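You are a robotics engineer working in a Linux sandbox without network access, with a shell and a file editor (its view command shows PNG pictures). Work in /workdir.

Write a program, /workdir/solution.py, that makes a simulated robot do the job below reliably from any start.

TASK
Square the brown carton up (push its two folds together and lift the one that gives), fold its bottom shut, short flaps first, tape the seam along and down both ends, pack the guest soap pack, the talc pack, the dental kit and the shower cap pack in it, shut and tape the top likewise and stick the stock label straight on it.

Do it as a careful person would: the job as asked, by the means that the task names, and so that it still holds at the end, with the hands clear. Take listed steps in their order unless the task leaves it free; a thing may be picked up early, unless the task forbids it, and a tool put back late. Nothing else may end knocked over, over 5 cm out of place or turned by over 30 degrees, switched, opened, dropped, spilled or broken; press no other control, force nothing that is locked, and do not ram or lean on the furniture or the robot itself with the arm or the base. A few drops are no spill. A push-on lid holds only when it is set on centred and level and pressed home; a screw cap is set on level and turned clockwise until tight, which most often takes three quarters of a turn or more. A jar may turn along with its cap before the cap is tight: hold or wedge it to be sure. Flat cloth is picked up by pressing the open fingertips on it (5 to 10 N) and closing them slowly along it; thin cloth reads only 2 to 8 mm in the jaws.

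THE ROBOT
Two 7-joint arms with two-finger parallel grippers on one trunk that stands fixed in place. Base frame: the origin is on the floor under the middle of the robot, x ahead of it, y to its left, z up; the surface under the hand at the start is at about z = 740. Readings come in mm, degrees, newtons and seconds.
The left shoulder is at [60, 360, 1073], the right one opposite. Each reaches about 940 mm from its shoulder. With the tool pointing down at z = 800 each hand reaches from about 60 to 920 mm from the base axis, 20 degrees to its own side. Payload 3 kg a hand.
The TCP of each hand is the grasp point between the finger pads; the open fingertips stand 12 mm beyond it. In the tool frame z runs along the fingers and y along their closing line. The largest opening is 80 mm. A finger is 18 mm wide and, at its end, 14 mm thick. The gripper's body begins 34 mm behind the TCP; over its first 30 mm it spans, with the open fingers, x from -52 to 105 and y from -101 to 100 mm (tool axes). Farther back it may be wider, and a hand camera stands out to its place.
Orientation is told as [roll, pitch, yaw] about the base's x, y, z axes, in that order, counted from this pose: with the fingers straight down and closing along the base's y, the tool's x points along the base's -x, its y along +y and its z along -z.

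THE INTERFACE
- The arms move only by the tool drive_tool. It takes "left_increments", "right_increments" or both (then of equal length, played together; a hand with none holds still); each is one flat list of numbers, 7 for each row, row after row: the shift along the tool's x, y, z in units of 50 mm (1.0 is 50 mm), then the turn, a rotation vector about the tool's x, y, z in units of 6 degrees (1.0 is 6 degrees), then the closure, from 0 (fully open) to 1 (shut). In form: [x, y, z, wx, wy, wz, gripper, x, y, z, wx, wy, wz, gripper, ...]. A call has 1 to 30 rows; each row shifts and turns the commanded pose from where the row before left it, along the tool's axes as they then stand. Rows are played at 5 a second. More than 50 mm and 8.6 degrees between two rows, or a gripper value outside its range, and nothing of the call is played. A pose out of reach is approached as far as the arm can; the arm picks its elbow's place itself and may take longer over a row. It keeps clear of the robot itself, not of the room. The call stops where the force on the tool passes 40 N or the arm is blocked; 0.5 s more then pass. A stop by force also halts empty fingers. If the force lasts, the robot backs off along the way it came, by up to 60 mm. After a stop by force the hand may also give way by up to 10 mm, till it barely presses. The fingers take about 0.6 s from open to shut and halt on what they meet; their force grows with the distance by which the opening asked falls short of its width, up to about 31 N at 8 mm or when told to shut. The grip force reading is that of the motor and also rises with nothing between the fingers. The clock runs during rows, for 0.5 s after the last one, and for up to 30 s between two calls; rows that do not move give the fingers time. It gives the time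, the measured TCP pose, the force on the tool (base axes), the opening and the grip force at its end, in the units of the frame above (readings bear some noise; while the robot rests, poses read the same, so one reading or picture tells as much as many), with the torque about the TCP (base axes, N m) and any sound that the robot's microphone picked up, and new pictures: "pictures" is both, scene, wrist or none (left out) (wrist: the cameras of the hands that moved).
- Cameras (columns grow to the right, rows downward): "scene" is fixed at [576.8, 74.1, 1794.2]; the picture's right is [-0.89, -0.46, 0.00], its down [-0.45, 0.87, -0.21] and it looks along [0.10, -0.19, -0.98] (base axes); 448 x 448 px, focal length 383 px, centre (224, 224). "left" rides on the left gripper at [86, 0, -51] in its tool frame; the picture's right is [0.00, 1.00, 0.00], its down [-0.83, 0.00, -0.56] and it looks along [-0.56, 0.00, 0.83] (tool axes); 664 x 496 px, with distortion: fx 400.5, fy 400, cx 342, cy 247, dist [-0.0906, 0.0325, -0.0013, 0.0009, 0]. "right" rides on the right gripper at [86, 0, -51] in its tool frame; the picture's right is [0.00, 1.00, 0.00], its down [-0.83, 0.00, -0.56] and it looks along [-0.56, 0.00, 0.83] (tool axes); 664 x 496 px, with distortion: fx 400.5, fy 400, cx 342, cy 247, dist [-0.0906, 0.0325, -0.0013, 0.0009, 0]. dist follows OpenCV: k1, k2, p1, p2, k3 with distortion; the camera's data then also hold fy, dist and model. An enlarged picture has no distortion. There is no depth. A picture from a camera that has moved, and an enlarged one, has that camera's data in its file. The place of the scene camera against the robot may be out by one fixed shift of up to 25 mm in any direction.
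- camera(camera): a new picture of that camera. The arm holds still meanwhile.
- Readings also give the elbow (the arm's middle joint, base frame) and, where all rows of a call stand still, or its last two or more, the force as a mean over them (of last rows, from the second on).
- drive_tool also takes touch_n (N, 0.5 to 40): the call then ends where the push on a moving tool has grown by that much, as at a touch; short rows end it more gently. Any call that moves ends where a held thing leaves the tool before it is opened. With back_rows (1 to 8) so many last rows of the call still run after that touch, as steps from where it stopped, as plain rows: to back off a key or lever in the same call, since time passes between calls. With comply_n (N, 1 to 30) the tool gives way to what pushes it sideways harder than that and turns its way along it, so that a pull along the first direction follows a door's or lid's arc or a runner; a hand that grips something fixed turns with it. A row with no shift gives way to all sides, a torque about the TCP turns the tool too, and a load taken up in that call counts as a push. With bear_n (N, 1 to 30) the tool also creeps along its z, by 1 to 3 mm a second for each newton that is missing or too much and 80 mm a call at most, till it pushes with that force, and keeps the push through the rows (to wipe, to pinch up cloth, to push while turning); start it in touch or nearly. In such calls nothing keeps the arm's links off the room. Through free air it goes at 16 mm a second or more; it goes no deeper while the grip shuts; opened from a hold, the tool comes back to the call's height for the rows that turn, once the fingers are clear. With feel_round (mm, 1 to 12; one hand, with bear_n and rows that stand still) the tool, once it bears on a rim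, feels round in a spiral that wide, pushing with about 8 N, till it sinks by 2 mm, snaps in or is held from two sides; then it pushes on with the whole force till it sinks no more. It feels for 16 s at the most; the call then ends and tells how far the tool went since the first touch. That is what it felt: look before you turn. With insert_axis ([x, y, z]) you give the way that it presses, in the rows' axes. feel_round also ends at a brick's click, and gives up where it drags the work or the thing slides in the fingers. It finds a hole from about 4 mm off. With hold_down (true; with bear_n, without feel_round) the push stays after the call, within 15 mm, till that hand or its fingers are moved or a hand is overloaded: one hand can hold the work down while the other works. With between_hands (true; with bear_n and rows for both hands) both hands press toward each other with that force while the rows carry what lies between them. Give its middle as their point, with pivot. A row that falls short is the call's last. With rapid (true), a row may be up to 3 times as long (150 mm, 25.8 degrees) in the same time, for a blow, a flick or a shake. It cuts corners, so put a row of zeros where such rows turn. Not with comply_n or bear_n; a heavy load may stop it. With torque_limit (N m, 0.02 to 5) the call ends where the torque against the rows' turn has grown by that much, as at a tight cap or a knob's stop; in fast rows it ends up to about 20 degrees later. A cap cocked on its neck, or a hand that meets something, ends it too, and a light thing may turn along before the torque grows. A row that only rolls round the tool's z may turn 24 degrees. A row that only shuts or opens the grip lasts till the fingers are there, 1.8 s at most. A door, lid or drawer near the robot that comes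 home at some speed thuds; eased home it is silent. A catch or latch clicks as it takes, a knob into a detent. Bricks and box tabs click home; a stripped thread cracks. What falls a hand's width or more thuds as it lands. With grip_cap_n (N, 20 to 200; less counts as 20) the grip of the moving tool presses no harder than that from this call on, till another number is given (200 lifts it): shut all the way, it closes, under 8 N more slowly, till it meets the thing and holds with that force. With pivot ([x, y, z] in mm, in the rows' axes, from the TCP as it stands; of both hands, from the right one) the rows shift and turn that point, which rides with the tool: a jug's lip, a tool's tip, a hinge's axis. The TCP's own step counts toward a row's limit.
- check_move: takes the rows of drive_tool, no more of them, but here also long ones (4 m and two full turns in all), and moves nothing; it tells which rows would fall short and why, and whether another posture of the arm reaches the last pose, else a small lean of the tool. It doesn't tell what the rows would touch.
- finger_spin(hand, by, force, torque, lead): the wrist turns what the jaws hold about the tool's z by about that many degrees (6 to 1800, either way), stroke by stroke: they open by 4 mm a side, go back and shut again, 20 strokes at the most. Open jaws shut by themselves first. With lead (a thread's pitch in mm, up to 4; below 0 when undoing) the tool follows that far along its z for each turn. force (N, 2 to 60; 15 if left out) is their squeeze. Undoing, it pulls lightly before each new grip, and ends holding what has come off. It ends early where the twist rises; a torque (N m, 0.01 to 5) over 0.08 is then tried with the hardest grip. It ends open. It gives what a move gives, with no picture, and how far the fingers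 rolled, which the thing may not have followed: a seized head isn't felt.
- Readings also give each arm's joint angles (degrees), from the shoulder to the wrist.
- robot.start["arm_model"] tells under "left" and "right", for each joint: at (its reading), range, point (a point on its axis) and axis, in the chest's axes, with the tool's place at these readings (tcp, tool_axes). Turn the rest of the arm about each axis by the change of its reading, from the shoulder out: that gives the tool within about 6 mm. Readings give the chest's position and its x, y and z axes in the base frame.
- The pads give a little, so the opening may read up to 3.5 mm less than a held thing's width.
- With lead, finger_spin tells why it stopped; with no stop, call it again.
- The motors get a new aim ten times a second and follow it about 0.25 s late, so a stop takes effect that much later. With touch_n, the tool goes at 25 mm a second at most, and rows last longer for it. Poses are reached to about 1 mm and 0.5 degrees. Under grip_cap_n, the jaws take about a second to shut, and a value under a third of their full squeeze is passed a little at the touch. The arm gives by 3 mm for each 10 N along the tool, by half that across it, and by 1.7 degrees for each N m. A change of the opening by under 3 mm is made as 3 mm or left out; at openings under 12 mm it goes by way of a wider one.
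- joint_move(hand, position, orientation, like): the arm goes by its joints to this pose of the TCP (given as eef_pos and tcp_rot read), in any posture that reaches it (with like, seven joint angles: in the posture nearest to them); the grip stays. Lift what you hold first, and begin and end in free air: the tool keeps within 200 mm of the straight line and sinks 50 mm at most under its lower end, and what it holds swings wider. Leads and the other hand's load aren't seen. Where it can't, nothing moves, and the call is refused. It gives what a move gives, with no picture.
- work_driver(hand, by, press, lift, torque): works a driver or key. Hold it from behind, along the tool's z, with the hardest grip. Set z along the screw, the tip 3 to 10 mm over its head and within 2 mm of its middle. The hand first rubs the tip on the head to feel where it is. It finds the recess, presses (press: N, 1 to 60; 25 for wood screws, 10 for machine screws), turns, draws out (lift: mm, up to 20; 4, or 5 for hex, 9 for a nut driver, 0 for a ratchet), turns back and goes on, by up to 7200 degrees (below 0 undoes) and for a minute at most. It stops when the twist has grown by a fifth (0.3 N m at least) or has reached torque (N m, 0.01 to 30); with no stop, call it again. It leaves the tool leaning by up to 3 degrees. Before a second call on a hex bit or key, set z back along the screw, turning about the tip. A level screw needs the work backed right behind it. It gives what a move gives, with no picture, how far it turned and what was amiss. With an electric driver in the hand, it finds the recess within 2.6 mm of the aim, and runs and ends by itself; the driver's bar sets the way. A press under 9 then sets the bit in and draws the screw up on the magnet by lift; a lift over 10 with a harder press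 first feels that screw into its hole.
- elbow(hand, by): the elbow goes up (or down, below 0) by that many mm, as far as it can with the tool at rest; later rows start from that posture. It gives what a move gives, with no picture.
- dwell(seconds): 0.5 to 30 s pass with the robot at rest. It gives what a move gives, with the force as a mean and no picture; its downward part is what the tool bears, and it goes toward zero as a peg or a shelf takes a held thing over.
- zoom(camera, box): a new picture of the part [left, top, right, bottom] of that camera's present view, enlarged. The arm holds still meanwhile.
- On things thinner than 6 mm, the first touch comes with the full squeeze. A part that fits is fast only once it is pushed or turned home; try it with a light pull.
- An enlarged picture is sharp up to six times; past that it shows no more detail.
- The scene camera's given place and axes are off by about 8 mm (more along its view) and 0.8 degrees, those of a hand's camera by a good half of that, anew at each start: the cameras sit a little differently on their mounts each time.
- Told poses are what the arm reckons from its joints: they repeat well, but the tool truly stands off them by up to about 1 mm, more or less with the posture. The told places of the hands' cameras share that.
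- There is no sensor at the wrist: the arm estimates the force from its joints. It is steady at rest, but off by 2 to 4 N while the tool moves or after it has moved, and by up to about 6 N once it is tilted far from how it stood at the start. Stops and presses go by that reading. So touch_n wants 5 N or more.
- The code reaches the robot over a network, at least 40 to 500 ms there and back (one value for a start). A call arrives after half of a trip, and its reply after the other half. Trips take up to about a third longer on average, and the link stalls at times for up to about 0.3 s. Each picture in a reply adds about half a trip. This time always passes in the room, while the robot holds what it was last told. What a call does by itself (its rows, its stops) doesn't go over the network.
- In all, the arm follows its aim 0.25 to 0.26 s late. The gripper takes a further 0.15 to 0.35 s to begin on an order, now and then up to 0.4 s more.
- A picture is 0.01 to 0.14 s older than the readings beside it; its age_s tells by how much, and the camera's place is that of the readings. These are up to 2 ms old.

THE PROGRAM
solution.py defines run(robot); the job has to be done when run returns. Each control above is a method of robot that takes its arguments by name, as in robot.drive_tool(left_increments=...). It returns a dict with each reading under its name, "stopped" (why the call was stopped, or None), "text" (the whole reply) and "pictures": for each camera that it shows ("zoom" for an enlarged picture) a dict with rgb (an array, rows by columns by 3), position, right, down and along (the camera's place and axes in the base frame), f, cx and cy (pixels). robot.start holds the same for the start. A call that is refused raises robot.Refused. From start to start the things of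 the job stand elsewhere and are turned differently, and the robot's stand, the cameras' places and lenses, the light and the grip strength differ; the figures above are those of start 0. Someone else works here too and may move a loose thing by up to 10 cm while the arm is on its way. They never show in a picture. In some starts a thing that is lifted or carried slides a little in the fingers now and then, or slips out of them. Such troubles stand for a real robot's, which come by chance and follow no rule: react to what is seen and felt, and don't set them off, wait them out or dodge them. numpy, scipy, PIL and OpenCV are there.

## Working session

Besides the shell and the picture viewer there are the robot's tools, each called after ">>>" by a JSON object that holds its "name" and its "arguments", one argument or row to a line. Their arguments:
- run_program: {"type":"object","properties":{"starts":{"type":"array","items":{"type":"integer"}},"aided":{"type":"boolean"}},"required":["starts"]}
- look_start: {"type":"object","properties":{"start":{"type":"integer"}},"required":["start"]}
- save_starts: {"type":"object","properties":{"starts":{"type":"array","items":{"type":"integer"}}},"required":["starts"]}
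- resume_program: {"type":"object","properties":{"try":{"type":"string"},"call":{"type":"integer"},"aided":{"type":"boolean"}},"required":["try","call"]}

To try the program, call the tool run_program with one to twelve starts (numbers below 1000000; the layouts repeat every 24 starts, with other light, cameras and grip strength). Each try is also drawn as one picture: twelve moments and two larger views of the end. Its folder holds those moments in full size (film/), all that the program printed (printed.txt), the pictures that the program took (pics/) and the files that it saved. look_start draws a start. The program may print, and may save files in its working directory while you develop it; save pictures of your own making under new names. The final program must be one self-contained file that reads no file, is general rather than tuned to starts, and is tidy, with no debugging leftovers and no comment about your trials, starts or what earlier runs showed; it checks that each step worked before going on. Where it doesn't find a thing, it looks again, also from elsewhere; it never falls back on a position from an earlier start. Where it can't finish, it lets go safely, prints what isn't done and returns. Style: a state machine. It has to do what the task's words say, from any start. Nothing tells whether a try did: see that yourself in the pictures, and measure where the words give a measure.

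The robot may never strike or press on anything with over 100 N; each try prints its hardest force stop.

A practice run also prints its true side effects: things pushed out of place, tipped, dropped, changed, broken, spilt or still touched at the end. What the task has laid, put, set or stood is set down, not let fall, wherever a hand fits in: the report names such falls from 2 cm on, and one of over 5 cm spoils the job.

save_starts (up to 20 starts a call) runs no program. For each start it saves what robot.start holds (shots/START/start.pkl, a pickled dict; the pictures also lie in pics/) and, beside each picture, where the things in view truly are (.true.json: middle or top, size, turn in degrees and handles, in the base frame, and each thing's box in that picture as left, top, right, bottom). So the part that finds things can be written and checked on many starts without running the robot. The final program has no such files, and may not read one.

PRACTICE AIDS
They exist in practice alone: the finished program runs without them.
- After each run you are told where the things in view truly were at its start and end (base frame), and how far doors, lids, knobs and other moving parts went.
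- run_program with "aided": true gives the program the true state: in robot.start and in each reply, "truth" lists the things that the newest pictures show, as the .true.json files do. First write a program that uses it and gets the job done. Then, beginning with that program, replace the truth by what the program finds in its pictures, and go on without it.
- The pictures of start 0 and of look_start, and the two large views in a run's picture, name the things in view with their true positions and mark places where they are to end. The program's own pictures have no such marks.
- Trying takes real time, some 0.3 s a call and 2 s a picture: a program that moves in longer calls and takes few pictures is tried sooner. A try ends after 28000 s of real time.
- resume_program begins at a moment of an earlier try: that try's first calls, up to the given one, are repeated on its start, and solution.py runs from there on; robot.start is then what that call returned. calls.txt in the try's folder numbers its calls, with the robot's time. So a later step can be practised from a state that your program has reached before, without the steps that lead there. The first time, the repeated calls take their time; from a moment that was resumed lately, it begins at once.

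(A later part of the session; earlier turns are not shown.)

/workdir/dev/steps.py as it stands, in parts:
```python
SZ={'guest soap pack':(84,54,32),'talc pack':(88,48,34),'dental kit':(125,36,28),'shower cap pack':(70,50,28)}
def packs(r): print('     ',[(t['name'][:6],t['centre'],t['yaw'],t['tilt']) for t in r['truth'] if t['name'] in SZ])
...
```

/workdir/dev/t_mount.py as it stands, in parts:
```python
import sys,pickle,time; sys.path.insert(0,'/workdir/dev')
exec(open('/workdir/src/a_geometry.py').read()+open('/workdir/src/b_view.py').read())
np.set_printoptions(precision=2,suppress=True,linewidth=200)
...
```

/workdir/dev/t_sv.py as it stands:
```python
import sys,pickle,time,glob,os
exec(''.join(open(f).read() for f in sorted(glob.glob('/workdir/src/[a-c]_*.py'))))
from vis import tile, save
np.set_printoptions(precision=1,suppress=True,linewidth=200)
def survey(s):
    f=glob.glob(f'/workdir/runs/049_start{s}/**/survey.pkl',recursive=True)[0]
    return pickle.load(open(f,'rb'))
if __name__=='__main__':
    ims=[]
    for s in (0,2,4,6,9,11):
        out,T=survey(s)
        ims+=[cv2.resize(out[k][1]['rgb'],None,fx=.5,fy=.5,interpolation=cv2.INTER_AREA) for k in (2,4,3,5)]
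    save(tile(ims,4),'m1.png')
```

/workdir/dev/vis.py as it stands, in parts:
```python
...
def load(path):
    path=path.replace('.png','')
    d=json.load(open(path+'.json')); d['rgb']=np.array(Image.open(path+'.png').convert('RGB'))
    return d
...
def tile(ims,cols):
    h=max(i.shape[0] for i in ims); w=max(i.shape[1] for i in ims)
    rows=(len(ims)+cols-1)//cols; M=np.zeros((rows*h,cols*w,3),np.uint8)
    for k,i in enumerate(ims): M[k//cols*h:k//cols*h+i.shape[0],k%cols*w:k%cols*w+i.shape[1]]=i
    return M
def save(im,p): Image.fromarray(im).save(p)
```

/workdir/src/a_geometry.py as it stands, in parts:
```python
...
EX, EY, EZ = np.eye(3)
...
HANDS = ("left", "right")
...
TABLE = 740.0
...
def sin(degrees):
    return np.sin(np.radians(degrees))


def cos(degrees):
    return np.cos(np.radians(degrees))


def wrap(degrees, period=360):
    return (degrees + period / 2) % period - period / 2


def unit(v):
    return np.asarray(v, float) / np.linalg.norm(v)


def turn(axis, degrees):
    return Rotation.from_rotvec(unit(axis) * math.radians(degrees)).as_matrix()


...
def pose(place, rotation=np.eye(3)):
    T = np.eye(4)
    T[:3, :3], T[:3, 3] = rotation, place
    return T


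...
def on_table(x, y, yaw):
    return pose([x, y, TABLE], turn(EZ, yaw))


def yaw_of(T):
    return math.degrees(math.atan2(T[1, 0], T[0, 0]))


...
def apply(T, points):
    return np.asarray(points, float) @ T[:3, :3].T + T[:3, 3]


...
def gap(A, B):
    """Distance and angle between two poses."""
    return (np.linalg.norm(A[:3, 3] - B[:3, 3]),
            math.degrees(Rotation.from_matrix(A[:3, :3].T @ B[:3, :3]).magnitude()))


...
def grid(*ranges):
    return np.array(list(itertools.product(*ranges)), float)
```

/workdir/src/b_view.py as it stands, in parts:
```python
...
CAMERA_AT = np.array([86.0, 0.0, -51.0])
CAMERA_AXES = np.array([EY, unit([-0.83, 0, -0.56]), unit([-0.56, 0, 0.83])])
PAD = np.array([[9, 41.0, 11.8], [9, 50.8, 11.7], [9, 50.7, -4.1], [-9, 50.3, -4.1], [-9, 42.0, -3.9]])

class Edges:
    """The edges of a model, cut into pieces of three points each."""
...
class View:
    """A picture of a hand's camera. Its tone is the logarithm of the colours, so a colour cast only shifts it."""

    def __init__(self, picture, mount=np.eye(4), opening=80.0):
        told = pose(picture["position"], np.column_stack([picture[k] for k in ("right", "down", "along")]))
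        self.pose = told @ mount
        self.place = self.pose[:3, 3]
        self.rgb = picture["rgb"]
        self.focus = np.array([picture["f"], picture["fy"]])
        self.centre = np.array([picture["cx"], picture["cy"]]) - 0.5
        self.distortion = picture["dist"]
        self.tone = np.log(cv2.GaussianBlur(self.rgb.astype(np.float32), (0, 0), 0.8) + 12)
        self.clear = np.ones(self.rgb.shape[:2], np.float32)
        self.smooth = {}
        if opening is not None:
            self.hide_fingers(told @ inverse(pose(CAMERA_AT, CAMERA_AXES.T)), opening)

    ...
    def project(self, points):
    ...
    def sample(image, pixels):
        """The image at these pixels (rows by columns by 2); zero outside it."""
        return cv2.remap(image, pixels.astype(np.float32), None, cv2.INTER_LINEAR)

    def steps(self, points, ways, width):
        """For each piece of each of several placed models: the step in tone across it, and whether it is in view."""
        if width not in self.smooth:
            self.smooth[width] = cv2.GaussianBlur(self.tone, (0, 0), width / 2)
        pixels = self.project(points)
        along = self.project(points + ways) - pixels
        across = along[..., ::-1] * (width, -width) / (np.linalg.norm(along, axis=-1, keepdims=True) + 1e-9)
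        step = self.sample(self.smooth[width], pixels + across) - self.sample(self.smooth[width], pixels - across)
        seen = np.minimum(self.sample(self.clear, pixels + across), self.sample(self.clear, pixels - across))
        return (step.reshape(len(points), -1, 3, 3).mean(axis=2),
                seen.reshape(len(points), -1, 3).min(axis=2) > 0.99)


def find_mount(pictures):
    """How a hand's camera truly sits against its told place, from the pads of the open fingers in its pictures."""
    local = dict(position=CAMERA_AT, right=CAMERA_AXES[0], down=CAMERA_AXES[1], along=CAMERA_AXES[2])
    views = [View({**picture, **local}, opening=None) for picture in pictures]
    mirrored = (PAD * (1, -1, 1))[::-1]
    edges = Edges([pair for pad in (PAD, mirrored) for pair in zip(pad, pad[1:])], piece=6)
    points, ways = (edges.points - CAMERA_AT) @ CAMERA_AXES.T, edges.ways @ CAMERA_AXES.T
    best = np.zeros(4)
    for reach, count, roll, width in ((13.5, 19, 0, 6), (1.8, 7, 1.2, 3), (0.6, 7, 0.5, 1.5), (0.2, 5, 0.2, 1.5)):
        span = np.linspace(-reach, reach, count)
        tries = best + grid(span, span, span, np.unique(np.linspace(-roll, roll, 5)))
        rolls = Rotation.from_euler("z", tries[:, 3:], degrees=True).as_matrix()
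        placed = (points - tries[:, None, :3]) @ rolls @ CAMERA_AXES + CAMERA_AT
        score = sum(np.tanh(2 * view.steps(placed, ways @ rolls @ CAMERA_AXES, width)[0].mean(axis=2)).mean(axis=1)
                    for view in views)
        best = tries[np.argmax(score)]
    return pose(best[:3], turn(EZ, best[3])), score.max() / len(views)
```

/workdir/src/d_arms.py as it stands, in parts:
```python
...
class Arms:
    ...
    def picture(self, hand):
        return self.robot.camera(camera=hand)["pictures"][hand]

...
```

View /workdir/dev/m1.png

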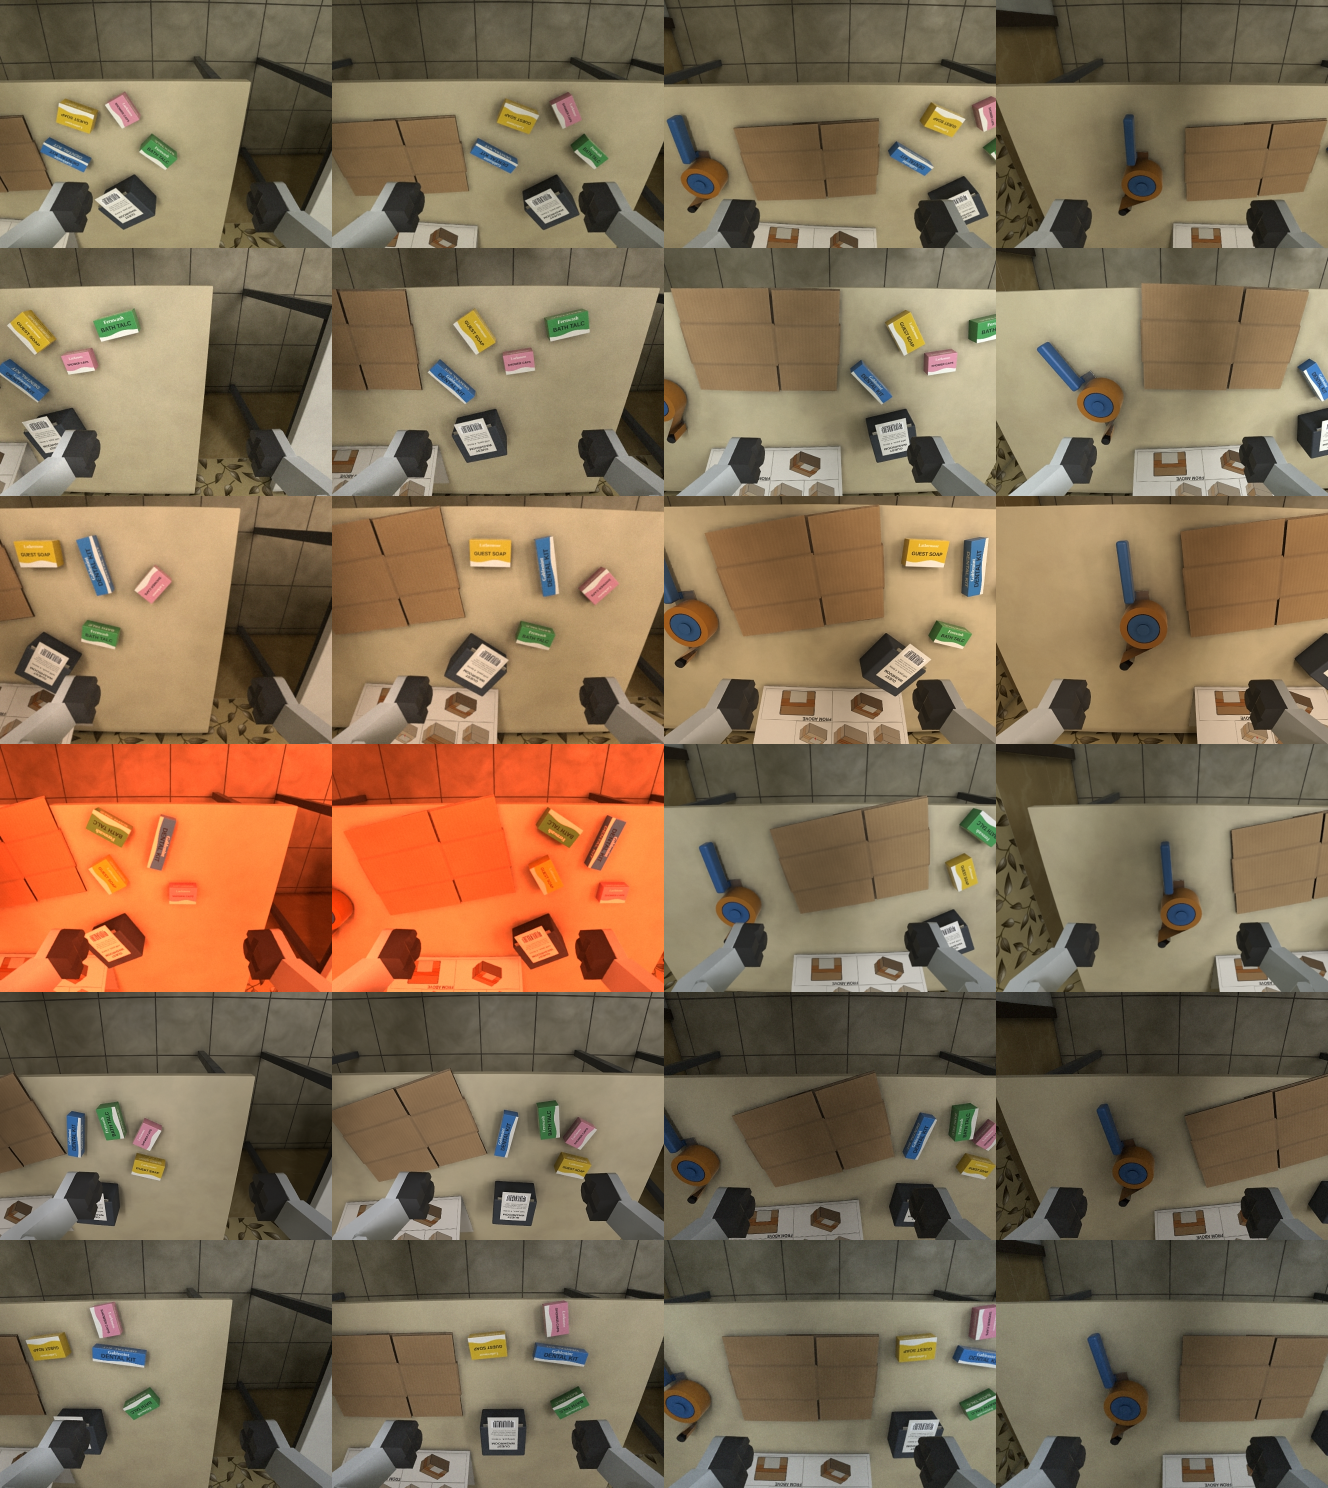

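```bash
cd /workdir; python3 - <<'E'
import re
s=open('src/b_view.py').read()
s=s.replace('''PAD = np.array''','''TONE = np.array([[1, -1, 0], [0, -1, 1], [0, 0.3, 0]], np.float32)
PAD = np.array''')
s=s.replace('''    """A picture of a hand's camera. Its tone is the logarithm of the colours, so a colour cast only shifts it."""

    def __init__(self, picture, mount=np.eye(4), opening=80.0):''','''    """A picture of a hand's camera.

    Its tone is red over green, blue over green and brightness, as logarithms, counted from the table's tone.
    """

    def __init__(self, picture, mount=np.eye(4), table=0.0, opening=None):''')
s=s.replace('''        self.rgb = picture["rgb"]
''','')
s=s.replace('''        self.tone = np.log(cv2.GaussianBlur(self.rgb.astype(np.float32), (0, 0), 0.8) + 12)
        self.clear = np.ones(self.rgb.shape[:2], np.float32)
''','''        light = np.log(cv2.GaussianBlur(picture["rgb"].astype(np.float32), (0, 0), 0.8) + 12)
        self.tone = light @ TONE.T - np.float32(table)
        self.clear = np.ones(light.shape[:2], np.float32)
''')
s=s.replace('''    def steps(self''','''    def tones(self, points):
        """The tone at these points (rows by columns by 3), and whether they are in view."""
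        pixels = self.project(points)
        return self.sample(self.tone, pixels), self.sample(self.clear, pixels) > 0.99

    def steps(self''')
s=s[:s.index('def find_mount')]+'''def find_mount(pictures):
    """How a hand's camera truly sits against its told place, from the pads of the open fingers in its pictures."""
    local = dict(position=CAMERA_AT, right=CAMERA_AXES[0], down=CAMERA_AXES[1], along=CAMERA_AXES[2])
    views = [View({**picture, **local}) for picture in pictures]
    mirrored = (PAD * (1, -1, 1))[::-1]
    edges = Edges([pair for pad in (PAD, mirrored) for pair in zip(pad, pad[1:])], piece=6)
    points, ways = (edges.points - CAMERA_AT) @ CAMERA_AXES.T, edges.ways @ CAMERA_AXES.T
    best = np.zeros(4)
    for reach, depth, count, roll, width in ((13.5, 22, 19, 0, 6), (1.8, 3, 7, 1.2, 3), (0.6, 1.2, 7, 0.5, 1.5),
                                             (0.2, 0.5, 5, 0.2, 1.5)):
        span = np.linspace(-1, 1, count)
        tries = best + grid(reach * span, reach * span, depth * span, np.unique(np.linspace(-roll, roll, 5)))
        rolls = Rotation.from_euler("z", tries[:, 3:], degrees=True).as_matrix()
        placed = (points - tries[:, None, :3]) @ rolls @ CAMERA_AXES + CAMERA_AT
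        score = sum(np.tanh(6 * view.steps(placed, ways @ rolls @ CAMERA_AXES, width)[0][..., 2]).mean(axis=1)
                    for view in views)
        best = tries[np.argmax(score)]
    return pose(best[:3], turn(EZ, best[3]))


def find_table_tone(views):
    """The tone of the bare table: that of the brighter part of its middle."""
    strip = grid(range(600, 780, 6), range(-750, 320, 6), [TABLE])[None]
    tones = np.concatenate([tone[seen] for tone, seen in (view.tones(strip) for view in views)])
    low, high = np.percentile(tones[:, 2], (55, 92))
    return np.median(tones[(tones[:, 2] >= low) & (tones[:, 2] <= high)], axis=0)


def find_table_edge(views):
    """The x of the table's front edge, or the nearest x in view if the edge is nearer still."""
    xs, ys = np.arange(280, 640, 3), np.arange(-650, 300, 10)
    points = grid(xs, ys, [TABLE]).reshape(len(xs), len(ys), 3)
    tones, seen = zip(*(view.tones(points) for view in views))
    light = np.ma.array(np.array(tones)[..., 2], mask=~np.array(seen)).mean(axis=0)
    rise = np.ma.median(light[4:] - light[:-4], axis=1)
    return float(xs[2 + rise.argmax()] if rise.max() > 0.06 else xs[np.argmax(light.count(axis=1) > 0)])
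'''
open('src/b_view.py','w').write(s)
E
cat > src/c_find.py <<'E'


# ---------------------------------------------------------------- finding things

COLOURS = {name: np.array(tone) for name, tone in {
    "table": (0, 0, 0), "shade": (0, 0, -0.16), "white": (-0.05, 0.16, 0.05), "dark": (-0.11, 0.24, -0.27),
    "card": (0.14, -0.11, -0.14), "orange": (0.32, -0.45, -0.14), "yellow": (0.09, -0.8, 0),
    "green": (-0.58, -0.26, -0.06), "blue": (-0.5, 0.55, -0.13), "pink": (0.3, 0.3, -0.05)}.items()}
PACKS = {"talc pack": ("green", (88, 48, 34)), "guest soap pack": ("yellow", (84, 54, 32)),
         "shower cap pack": ("pink", (70, 50, 28)), "dental kit": ("blue", (125, 36, 28))}


def block(length, width, height):
    return grid((-length / 2, length / 2), (-width / 2, width / 2), (0, height))


def drum(x, y, radius, *heights):
    return np.array([[x + radius * cos(a), y + radius * sin(a), z] for a in range(0, 360, 20) for z in heights])


# A model is a list of convex parts, each a colour and its corners in the thing's frame on the table.
FLAT_CARTON = [("card", np.vstack([grid([-107], (-127, 127), (0, 7)), grid([257], (-127, 127), (4, 11))]))]
HUB = np.array([33.5, 10.0, 0.0])
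GUN = [("blue", drum(*HUB[:2], 37, 53)), ("orange", drum(*HUB[:2], 54, 5, 53)),
       ("blue", grid((-152, -20), (-28, -7), (14, 44)))]
FEEDER = [("white", grid((-57, 57), (-38, 38), [75])), ("dark", grid((-28, 82), (-59, 59), (0, 74)))]


def nearest_colour(tones):
    distances = [((tones - tone) ** 2).sum(axis=-1) for tone in COLOURS.values()]
    return np.array(list(COLOURS))[np.argmin(distances, axis=0)]


def patches(views, colour, height, front, area):
    """The largest patches of a colour on a level plane above the table: for each, the frame of its rectangle."""
    xs, ys = np.arange(front - 30, 1020, 3), np.arange(-900, 520, 3)
    points = grid(xs, [0], [TABLE + height])[:, None] + np.outer(ys, EY)
    found = []
    for view in views:
        tones, seen = view.tones(points)
        mask = np.uint8(seen & (nearest_colour(cv2.blur(tones, (3, 3))) == colour))
        mask = cv2.morphologyEx(mask, cv2.MORPH_OPEN, np.ones((3, 3)))
        mask = cv2.morphologyEx(mask, cv2.MORPH_CLOSE, np.ones((7, 7)))
        for outline in cv2.findContours(mask, cv2.RETR_EXTERNAL, cv2.CHAIN_APPROX_SIMPLE)[0]:
            share = 9 * cv2.contourArea(outline) / area
            corners = cv2.boxPoints(cv2.minAreaRect(outline))[:, ::-1] * 3 + (xs[0], ys[0])
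            long_side = max(corners[1] - corners[0], corners[2] - corners[1], key=np.linalg.norm)
            if 0.2 < share < 4:
                yaw = math.degrees(math.atan2(long_side[1], long_side[0]))
                found.append((abs(math.log(share)), on_table(*corners.mean(axis=0), yaw)))
    kept = []
    for _, frame in sorted(found, key=lambda item: item[0]):
        if all(gap(frame, other)[0] > 25 for other in kept):
            kept.append(frame)
    return kept[:4]


def outline(view, corners, frame, open_top):
    """The edges that bound a convex part in a view; of an open-topped part only those that reach the table."""
    order = cv2.convexHull(view.project(apply(frame, corners)).astype(np.float32), returnPoints=False).ravel()
    segments = zip(corners[order], corners[np.roll(order, -1)])
    return Edges([(a, b) for a, b in segments if not open_top or min(a[2], b[2]) < 1])


def rate(views, model, frame, shifts, size, open_top):
    """How well the model's outlines lie on edges in the views, for several small shifts and turns of its frame."""
    rotations = frame[:3, :3] @ Rotation.from_euler("z", shifts[:, 2:], degrees=True).as_matrix()
    places = frame[:3, 3] + shifts[:, :2] @ frame[:3, :2].T
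    total, count = np.zeros(len(shifts)), np.zeros(len(shifts))
    for view in views:
        width = max(1.5, round(0.8 * size * view.focus[0] / np.linalg.norm(view.place - frame[:3, 3])))
        for colour, corners in model:
            edges = outline(view, corners, frame, open_top)
            step, seen = view.steps(edges.points @ rotations.transpose(0, 2, 1) + places[:, None],
                                    edges.ways @ rotations.transpose(0, 2, 1), width)
            fitting = np.tanh(-step @ unit(COLOURS[colour]) / 0.1)
            strength = np.tanh(np.linalg.norm(step, axis=-1) / 0.15)
            total += (seen * (fitting + strength) / 2).sum(axis=1)
            count += seen.sum(axis=1)
    return total / (count + 4)


def fit(views, model, guesses, reach=15.0, swing=12.0, open_top=False):
    """The frame near one of the guesses in which the model suits the views best, and its score from 0 to 1."""
    radius = np.linalg.norm(np.vstack([corners for _, corners in model])[:, :2], axis=1).max()
    size, frames, score = min(12.0, reach / 3), guesses, 0.0
    while frames and size > 0.4:
        span, angle = np.arange(-reach, reach + 0.01, size), math.degrees(size / radius)
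        shifts = grid(span, span, np.linspace(-swing, swing, 2 * math.ceil(swing / angle) + 1))
        scores = np.array([rate(views, model, frame, shifts, size, open_top) for frame in frames])
        which, best = np.unravel_index(scores.argmax(), scores.shape)
        frames, score = [frames[which] @ pose([*shifts[best, :2], 0], turn(EZ, shifts[best, 2]))], scores.max()
        size, reach, swing = size / 2, size * 1.5, angle * 1.5
    return (frames[0] if frames else None), score


def find_pack(views, name, front):
    """A pack's frame, its size as it lies, and the score."""
    colour, (length, width, height) = PACKS[name]
    best = None, None, 0.0
    for size in ((length, width, height), (length, height, width), (width, height, length)):
        guesses = patches(views, colour, size[2] * 0.7, front, size[0] * size[1])
        frame, score = fit(views, [(colour, block(*size))], guesses, swing=20)
        if score > best[2] + 0.03:
            best = frame, size, score
    return best


def find_flat_carton(views, front):
    guesses = [on_table(*frame[:2, 3], wrap(yaw_of(frame) + 90, 180) - 90) @ pose(-75 * EX)
               for frame in patches(views, "card", 8, front, 364 * 254)]
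    return fit(views, FLAT_CARTON, guesses, reach=36)


def find_gun(views, front):
    guesses = [on_table(*frame[:2, 3], yaw) @ pose(-HUB)
               for frame in patches(views, "orange", 45, front, 11000) for yaw in range(0, 360, 30)]
    return fit(views, GUN, guesses, reach=24, swing=16)


def find_feeder(views, front):
    guesses = [on_table(*frame[:2, 3], yaw) @ pose(-27 * EX)
               for frame in patches(views, "dark", 55, front, 14000) for yaw in range(-60, 61, 30)]
    return fit(views, FEEDER, guesses, reach=36, swing=16)
E
cd dev; cat > t_find.py <<'E'
from t_sv import *
def prep(s):
    out,T=survey(s); M={h:find_mount([p for g,p in out if g==h]) for h in HANDS}
    tab={h:find_table_tone([View(p,M[h],0,80) for g,p in out[2:] if g==h]) for h in HANDS}
    return [View(p,M[h],tab[h],80) for h,p in out[2:]],T,M,tab
def err(F,sc,t,off=0,per=360):
    if F is None: return '   none            '
    if t is None: return f'({F[0,3]:.0f} {F[1,3]:.0f} {yaw_of(F):.0f}) {sc:.2f}'.ljust(21)
    d=F[:2,3]-t['centre'][:2]; return f'{d[0]:5.1f}{d[1]:5.1f}{wrap(yaw_of(F)-t["yaw"]-off,per):5.1f} {sc:.2f} '
if __name__=='__main__':
  for s in map(int,sys.argv[1:]) if sys.argv[1:] else range(12):
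    t0=time.time(); V,T,M,tab=prep(s); xe=find_table_edge(V); o=f'{s:2d} xe={xe:.0f} |'
    o+=err(*find_flat_carton(V,xe),T['brown carton'])+'|'+err(*find_gun(V,xe),T.get('blue tape gun'))+'|'+err(*find_feeder(V,xe),T.get('stock label'),90)
    for n in PACKS:
        F,size,sc=find_pack(V,n,xe); o+='|'+err(F,sc,T[n],0,180)+('' if size==PACKS[n][1] else '!')
    print(o,f'{time.time()-t0:.0f}s')
  print(T.get('blue tape gun'))
E
python3 t_find.py
```

```text
 0 xe=514 | -3.4 -0.4  1.1 0.54 |(739 -596 -2) 0.90   | -1.9 -3.1 -1.0 0.66 | -1.9 -4.3 -2.8 0.62 | -3.8 -1.4  0.6 0.77 | -2.2 -3.0 -0.1 0.63 | -4.0 -1.2 -0.6 0.87  6s
 1 xe=418 | -1.0  5.6  0.6 0.43 | 15.9 -0.0  0.3 0.73 |  0.0  5.5  1.3 0.68 | -2.8  6.6 -7.7 0.66 | -8.9 11.1  1.3 0.64 !| -1.9  6.0  0.5 0.69 | -2.2  6.7  0.1 0.74  5s
 2 xe=415 | -1.6 -0.1  0.4 0.52 |(659 -718 29) 0.88   | -0.7 -0.9  0.4 0.70 | -8.4 -1.6  0.0 0.73 !| -7.2  4.6 -0.7 0.71 !| -1.5 -0.2 -0.0 0.72 | -2.5 -0.7 -0.4 0.84  6s
 3 xe=511 | -7.9  0.5  0.4 0.48 |(770 -629 24) 0.91   | -8.8  2.5  0.2 0.65 | -8.1  1.7  1.0 0.78 | -9.1  2.6  2.9 0.63 | -6.8  1.3  1.6 0.64 | -6.3 -0.0 -0.3 0.83  4s
 4 xe=364 | -3.2 -0.0  0.1 0.54 | -2.0 -2.0 -0.1 0.90 | -0.6 -2.4 -0.0 0.71 | -1.7 -1.0  0.1 0.71 | -2.0 -0.5 -0.4 0.69 | -1.6  0.7 -0.2 0.75 | -1.0 -0.0 -0.1 0.78  5s
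 5 xe=466 | -0.6  1.7 -0.1 0.61 |  1.1 -0.2 -0.3 0.90 |  1.9  3.5 -0.0 0.76 | -0.5  3.1  0.4 0.70 | -0.2  1.4 -1.0 0.88 | -0.8  2.9  0.0 0.75 |  0.4  2.0 -0.1 0.86  5s
 6 xe=463 | -5.1  0.8  0.3 0.58 | -3.8  0.8  0.3 0.89 |   none            | -3.8  0.5  0.4 0.77 | -4.9  0.8  0.5 0.74 |-17.0 -1.8  0.1 0.64 !| -2.1  0.2  0.1 0.86  6s
 7 xe=517 |  2.9  0.2  0.4 0.49 |(742 -641 9) 0.89    |  1.2  0.0  0.0 0.68 |  0.6  0.5  0.1 0.67 |-10.1 -2.9  0.2 0.70 !| -1.8  0.0 -0.2 0.76 |  0.7  0.0  0.8 0.80  5s
 8 xe=514 | -2.0  0.7  0.4 0.61 |(734 -638 10) 0.91   |  2.7  0.7  0.0 0.78 |  0.4  1.0 -0.6 0.86 | -1.0 -0.0 -1.4 0.73 | -0.2  0.8 -0.7 0.75 | -0.6  0.4 -0.4 0.92  5s
 9 xe=517 | -2.7  2.9 -0.0 0.49 |(728 -623 10) 0.91   |  3.9  4.5 -0.9 0.70 |  0.7  3.2  1.0 0.72 |-10.9  6.4 -1.4 0.71 !|  0.9  5.3  2.9 0.71 |  1.0  2.6  0.9 0.71  5s
10 xe=511 | -7.1  2.1  0.2 0.59 |(807 -559 35) 0.91   | -6.5  2.0 -0.6 0.74 | -7.3  1.4  0.2 0.82 | -6.6  0.6  0.2 0.87 | -6.8  0.5  0.0 0.75 | -6.5  1.5  0.1 0.87  6s
11 xe=466 | -0.8  2.3  0.6 0.52 |  3.4 -0.9 -0.5 0.91 |  1.0  2.2  0.0 0.70 | -1.1  2.9 -0.0 0.86 | -1.0  1.4 -1.2 0.82 | -1.4  1.7 -1.0 0.70 | -3.1  4.0  0.4 0.74  5s
{'name': 'blue tape gun', 'centre': [684.0, -636.0, 769.0], 'size': [307.0, 125.0, 58.0], 'yaw': 10.0, 'tilt': 0, 'foot_top_z': [740.0, 798.0], 'handles': [[595.0, -669.0, 769.0]]}
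```

```bash
cd /workdir/dev; cat > t_show.py <<'E'
from t_find import *
def draw(p,v,model,Fs,open_top=False,half=None,z=4,size=330):
    c=v.project(apply(Fs[0],np.vstack([m for _,m in model]))); lo,hi=c.min(0),c.max(0); mid=(lo+hi)/2; half=half or (hi-lo).max()/2+14
    z=size/2/half
    A=np.array([[z,0,size/2-z*mid[0]],[0,z,size/2-z*mid[1]]])
    im=cv2.warpAffine(p['rgb'],A,(size,size),flags=cv2.INTER_CUBIC); im=cv2.convertScaleAbs(im,alpha=200/max(np.percentile(im,90),1))
    for F,col in zip(Fs,((255,0,0),(0,255,255))):
        if F is None: continue
        for _,m in model:
            e=outline(v,m,F,open_top)
            for q in v.project(apply(F,e.points)): cv2.circle(im,tuple(int(x) for x in np.round(A@[*q,1])),1,col,-1)
    return im
if __name__=='__main__':
    ims=[]
    for s,n in ((1,'talc pack'),(1,'guest soap pack'),(2,'guest soap pack'),(7,'guest soap pack'),(1,'blue tape gun'),(0,'brown carton'),(6,'stock label'),(9,'stock label')):
        V,T,M,tab=prep(s); out,_=survey(s); t=T[n]
        model=[(PACKS[n][0],block(*PACKS[n][1]))] if n in PACKS else {'blue tape gun':GUN,'brown carton':FLAT_CARTON,'stock label':FEEDER}[n]
        F0=on_table(*t['centre'][:2],t['yaw']+90*(n=='stock label'))
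        for k in ((2,1) if n not in('blue tape gun','brown carton') else (1,3)):
            F,sc=fit([V[k]],model,[F0]); print(s,n,k,err(F,sc,t,90*(n=='stock label')))
            ims.append(draw(out[2+k][1],V[k],model,[F]))
    save(tile(ims,4),'m1.png')
E
python3 t_show.py
```

```text
1 talc pack 2   1.0  8.1 -2.1 0.69 
1 talc pack 1 -16.6  4.0  6.4 0.55 
1 guest soap pack 2  -1.2  4.9 -1.8 0.60 
1 guest soap pack 1 -10.1 -8.8  0.7 0.69 
2 guest soap pack 2  -4.1  2.9 -7.3 0.55 
2 guest soap pack 1  -2.2 -1.2 -1.1 0.67 
7 guest soap pack 2  -2.7  0.2  1.0 0.61 
7 guest soap pack 1   2.9 -1.1 -1.8 0.60 
1 blue tape gun 1  22.0 -2.4  1.9 0.87 
1 blue tape gun 3   7.3  1.8  1.9 0.88 
0 brown carton 1  -2.6  3.0  0.8 0.61 
0 brown carton 3  -1.4  3.1  0.9 0.57 
6 stock label 2  -2.8 -0.1  0.0 0.78 
6 stock label 1  -3.3  0.9 -0.3 0.69 
9 stock label 2   2.9  5.4  0.0 0.75 
9 stock label 1   2.3 -1.9 -0.1 0.72 
```

View /workdir/dev/m1.png

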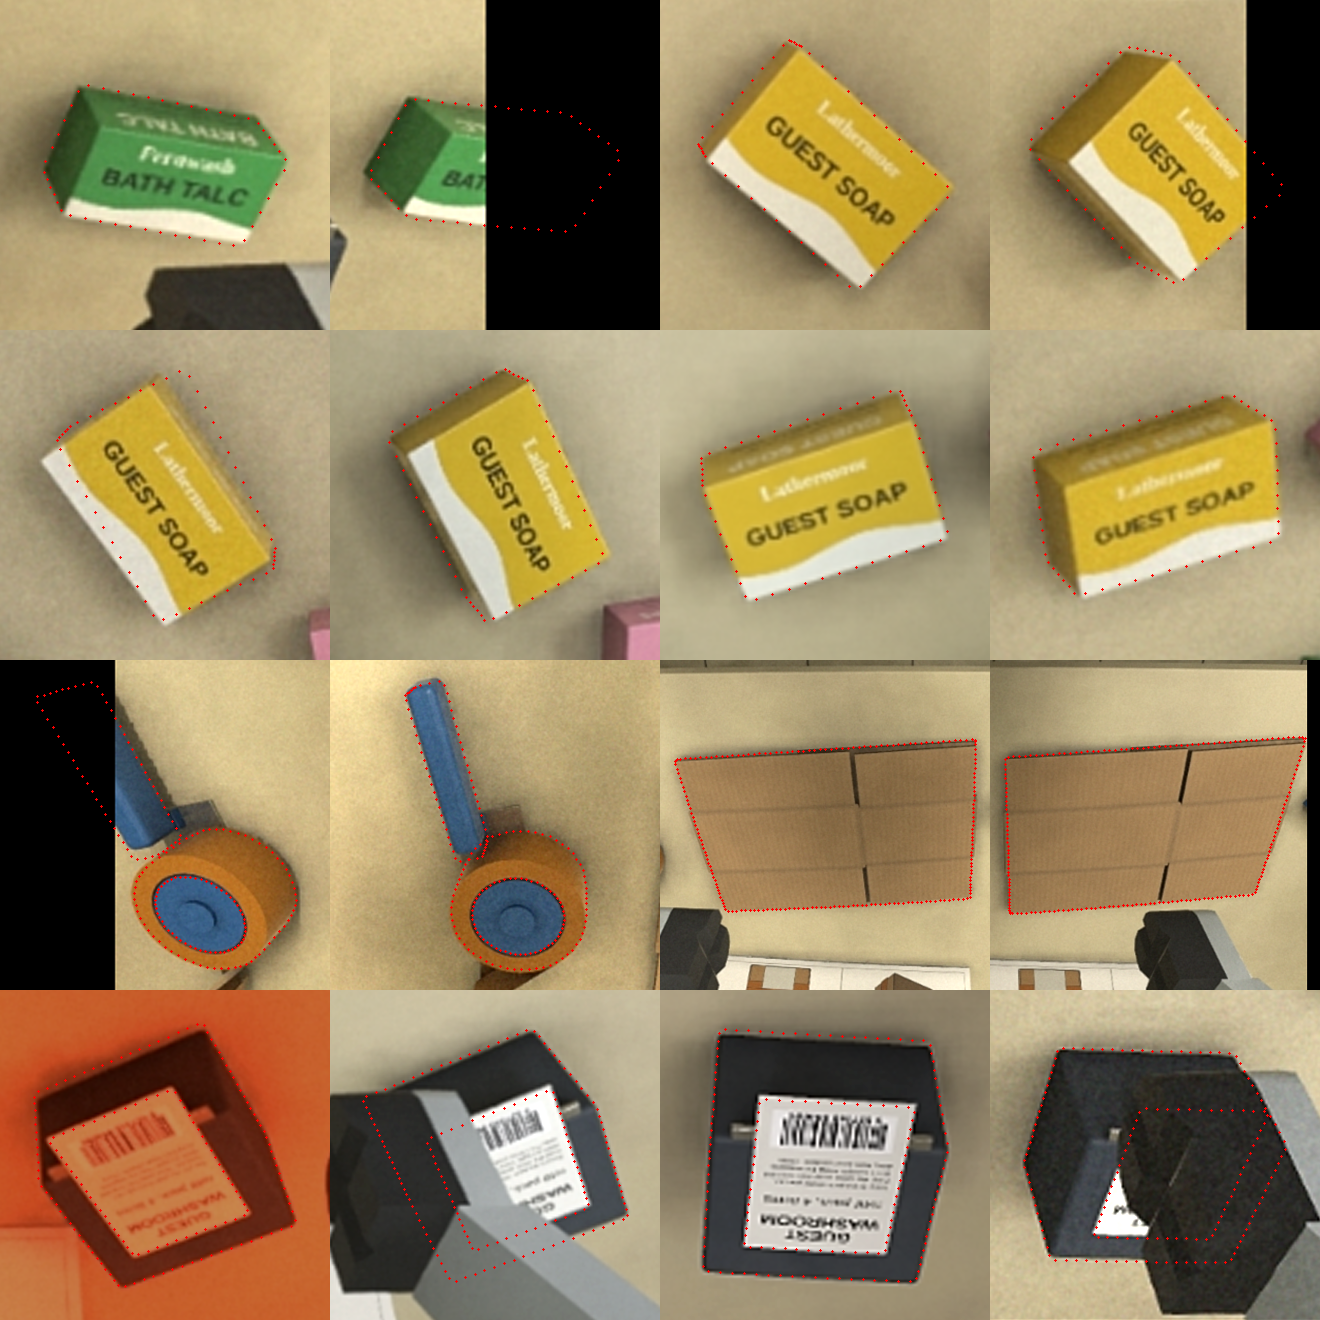

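```bash
cd /workdir/dev; cat > t_m3.py <<'E'
from t_find import *
local = dict(position=CAMERA_AT, right=CAMERA_AXES[0], down=CAMERA_AXES[1], along=CAMERA_AXES[2])
ims=[]
for s in range(12):
    out,T=survey(s); o=f'{s}'
    for h in HANDS:
        ps=[p for g,p in out if g==h]; M=find_mount(ps); o+=f'  {M[:3,3]} {yaw_of(M):.1f}'
        if (s,h) in ((1,'right'),(1,'left'),(3,'right'),(10,'left'),(5,'right')):
            v=View({**ps[1],**local},M); im=cv2.resize(cv2.convertScaleAbs(ps[1]['rgb'],alpha=1.8),None,fx=2,fy=2,interpolation=cv2.INTER_CUBIC)
            for pad in (PAD,PAD*(1,-1,1)):
                for q in v.project(Edges(list(zip(pad,pad[1:])),6).points): cv2.circle(im,tuple(int(x) for x in np.round(q*2+.5)),1,(255,0,0),-1)
            ims.append(im[690:])
    print(o)
save(tile(ims,1),'m1.png')
E
python3 t_m3.py
```

```text
0  [0.9 0.3 0. ] 0.1  [-1.2 -8.2  1. ] -0.1
1  [ 0.1  3.1 -2. ] -0.1  [-1.5 -8.7 11.3] -1.6
2  [-1.1 -1.3 -5.9] 0.2  [-0.3 -6.  -8.8] 0.3
3  [ 0.5 -2.5  6.1] 0.4  [ 1.6  0.  -1. ] 0.4
4  [-1.9 -0.4 -5.5] -0.2  [-0.4 -0.4  0. ] 0.0
5  [ 1.8 -3.   3.6] 0.1  [ 1.1 -3.3 -5.3] 0.2
6  [ 2.7 -1.3  0. ] 0.0  [ -0.3  -1.8 -13.7] 0.2
7  [ -5.1 -11.4   4.1] -0.5  [-4.6 -3.4 -4.3] -0.1
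8  [ 2.9 -8.4 -4.3] -0.3  [ 1.7 -2.8 -7.2] -0.3
9  [-2.9 -0.4 -5.3] -0.5  [ 1.7 -6.3  0.4] 0.1
10  [-2.6 -1.9 -1.1] 0.2  [ -0.1  -0.2 -13.2] 0.0
11  [ 3.6  0.4 -3.2] 0.1  [ 0.7 -4.9  4.9] 0.1
```

View /workdir/dev/m1.png

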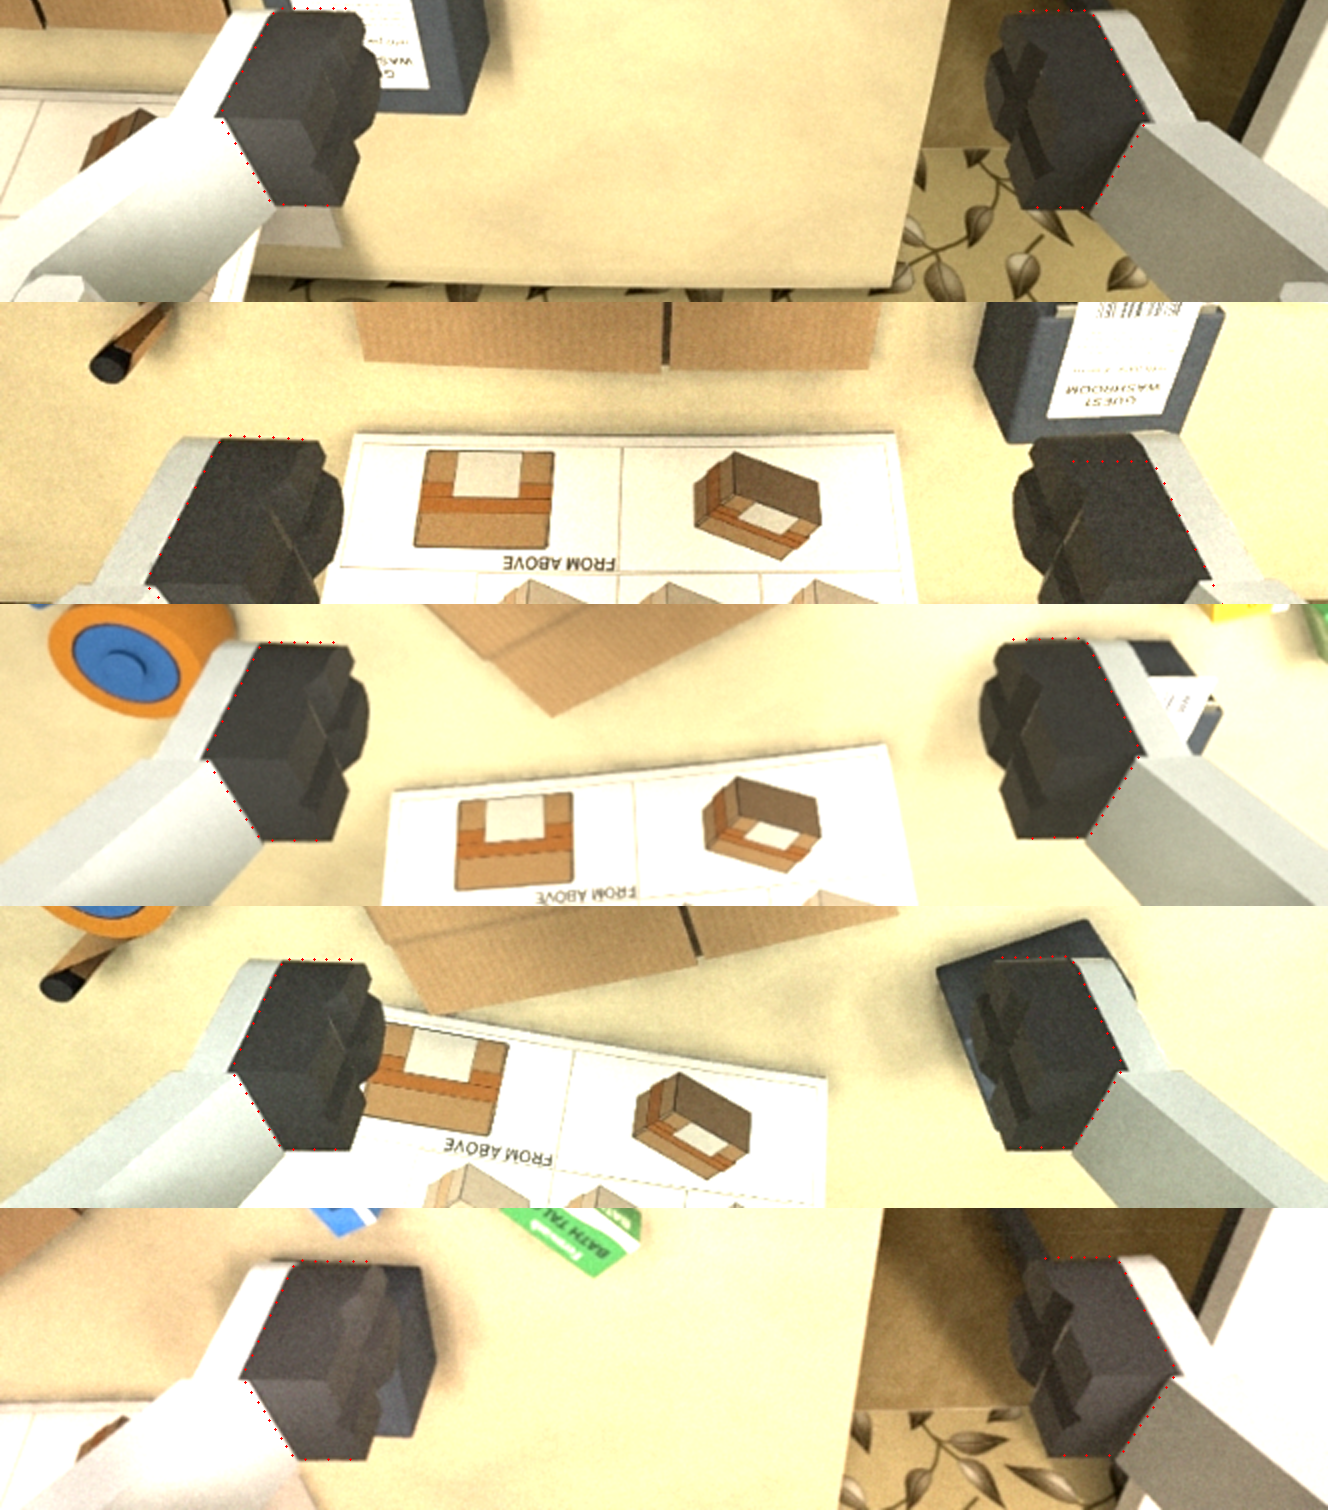

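```bash
cd /workdir; python3 - <<'E'
s=open('src/b_view.py').read()
a=s.index("    for reach, depth, count, roll, width in"); b=s.index("        span = np.linspace(-1, 1, count)")
s=s[:a]+'''    stages = [(14, 24, 21, 0, 7), (3, 6, 9, 0, 4), (1.2, 3, 7, 0.6, 3)] + [(0.4, 1.2, 5, 0.3, 1.5)] * 3
    for reach, depth, count, roll, width in stages:
'''+s[b:]
open('src/b_view.py','w').write(s)
E
cd dev; cat > t_m4.py <<'E'
from t_find import *
R=[]
for s in range(84):
    d=pickle.load(open(f'/workdir/shots/{s}/start.pkl','rb'))['pictures']
    for h in HANDS:
        M=find_mount([d[h]]); R.append([*M[:3,3],yaw_of(M)])
R=np.array(R); np.set_printoptions(precision=2); print(R.mean(0),np.median(R,0),R.std(0),R.min(0),R.max(0)); print(R[0],R[3]); print(np.corrcoef(R.T))
c=pickle.load(open('/workdir/shots/0/start.pkl','rb'))['pictures']['left']
K=np.array([[c['f'],0,c['cx']-.5],[0,c['fy'],c['cy']-.5],[0,0,1]])
v=View({**c,**dict(position=CAMERA_AT, right=CAMERA_AXES[0], down=CAMERA_AXES[1], along=CAMERA_AXES[2])},pose(R[0,:3]*[0,1,1]))
O=CAMERA_AT+((R[0,:3]-R[:,:3].mean(0))*[0,1,1])@CAMERA_AXES
for p in PAD:
    a,b=cv2.undistortPoints(v.project(p)[None,None],K,np.array(c['dist']))[0,0]; r=np.array([a,b,1])@CAMERA_AXES; print(O+r*(p[0]-O[0])/r[0], p+(-R[:,:3].mean(0)*[0,1,1])@CAMERA_AXES)
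E
python3 t_m4.py
```

```text
[-0.16 -1.96 -1.88 -0.  ] [-0.22 -1.95 -1.8   0.  ] [2.75 2.88 6.1  0.32] [ -7.35 -11.25 -13.5   -0.9 ] [ 6.75  4.   15.9   0.75]
[0.85 0.2  0.   0.  ] [ 0.55 -8.2   9.9  -0.  ]
[[ 1.    0.13 -0.03  0.11]
 [ 0.13  1.   -0.06  0.03]
 [-0.03 -0.06  1.   -0.09]
 [ 0.11  0.03 -0.09  1.  ]]
[ 9.   39.57 10.07] [ 6.32 41.   12.26]
[ 9.   49.03  9.97] [ 6.32 50.8  12.16]
[ 9.   48.93 -5.28] [ 6.32 50.7  -3.64]
[-9.   48.88 -4.97] [-11.68  50.3   -3.64]
[-9.   40.81 -4.77] [-11.68  42.    -3.44]
```

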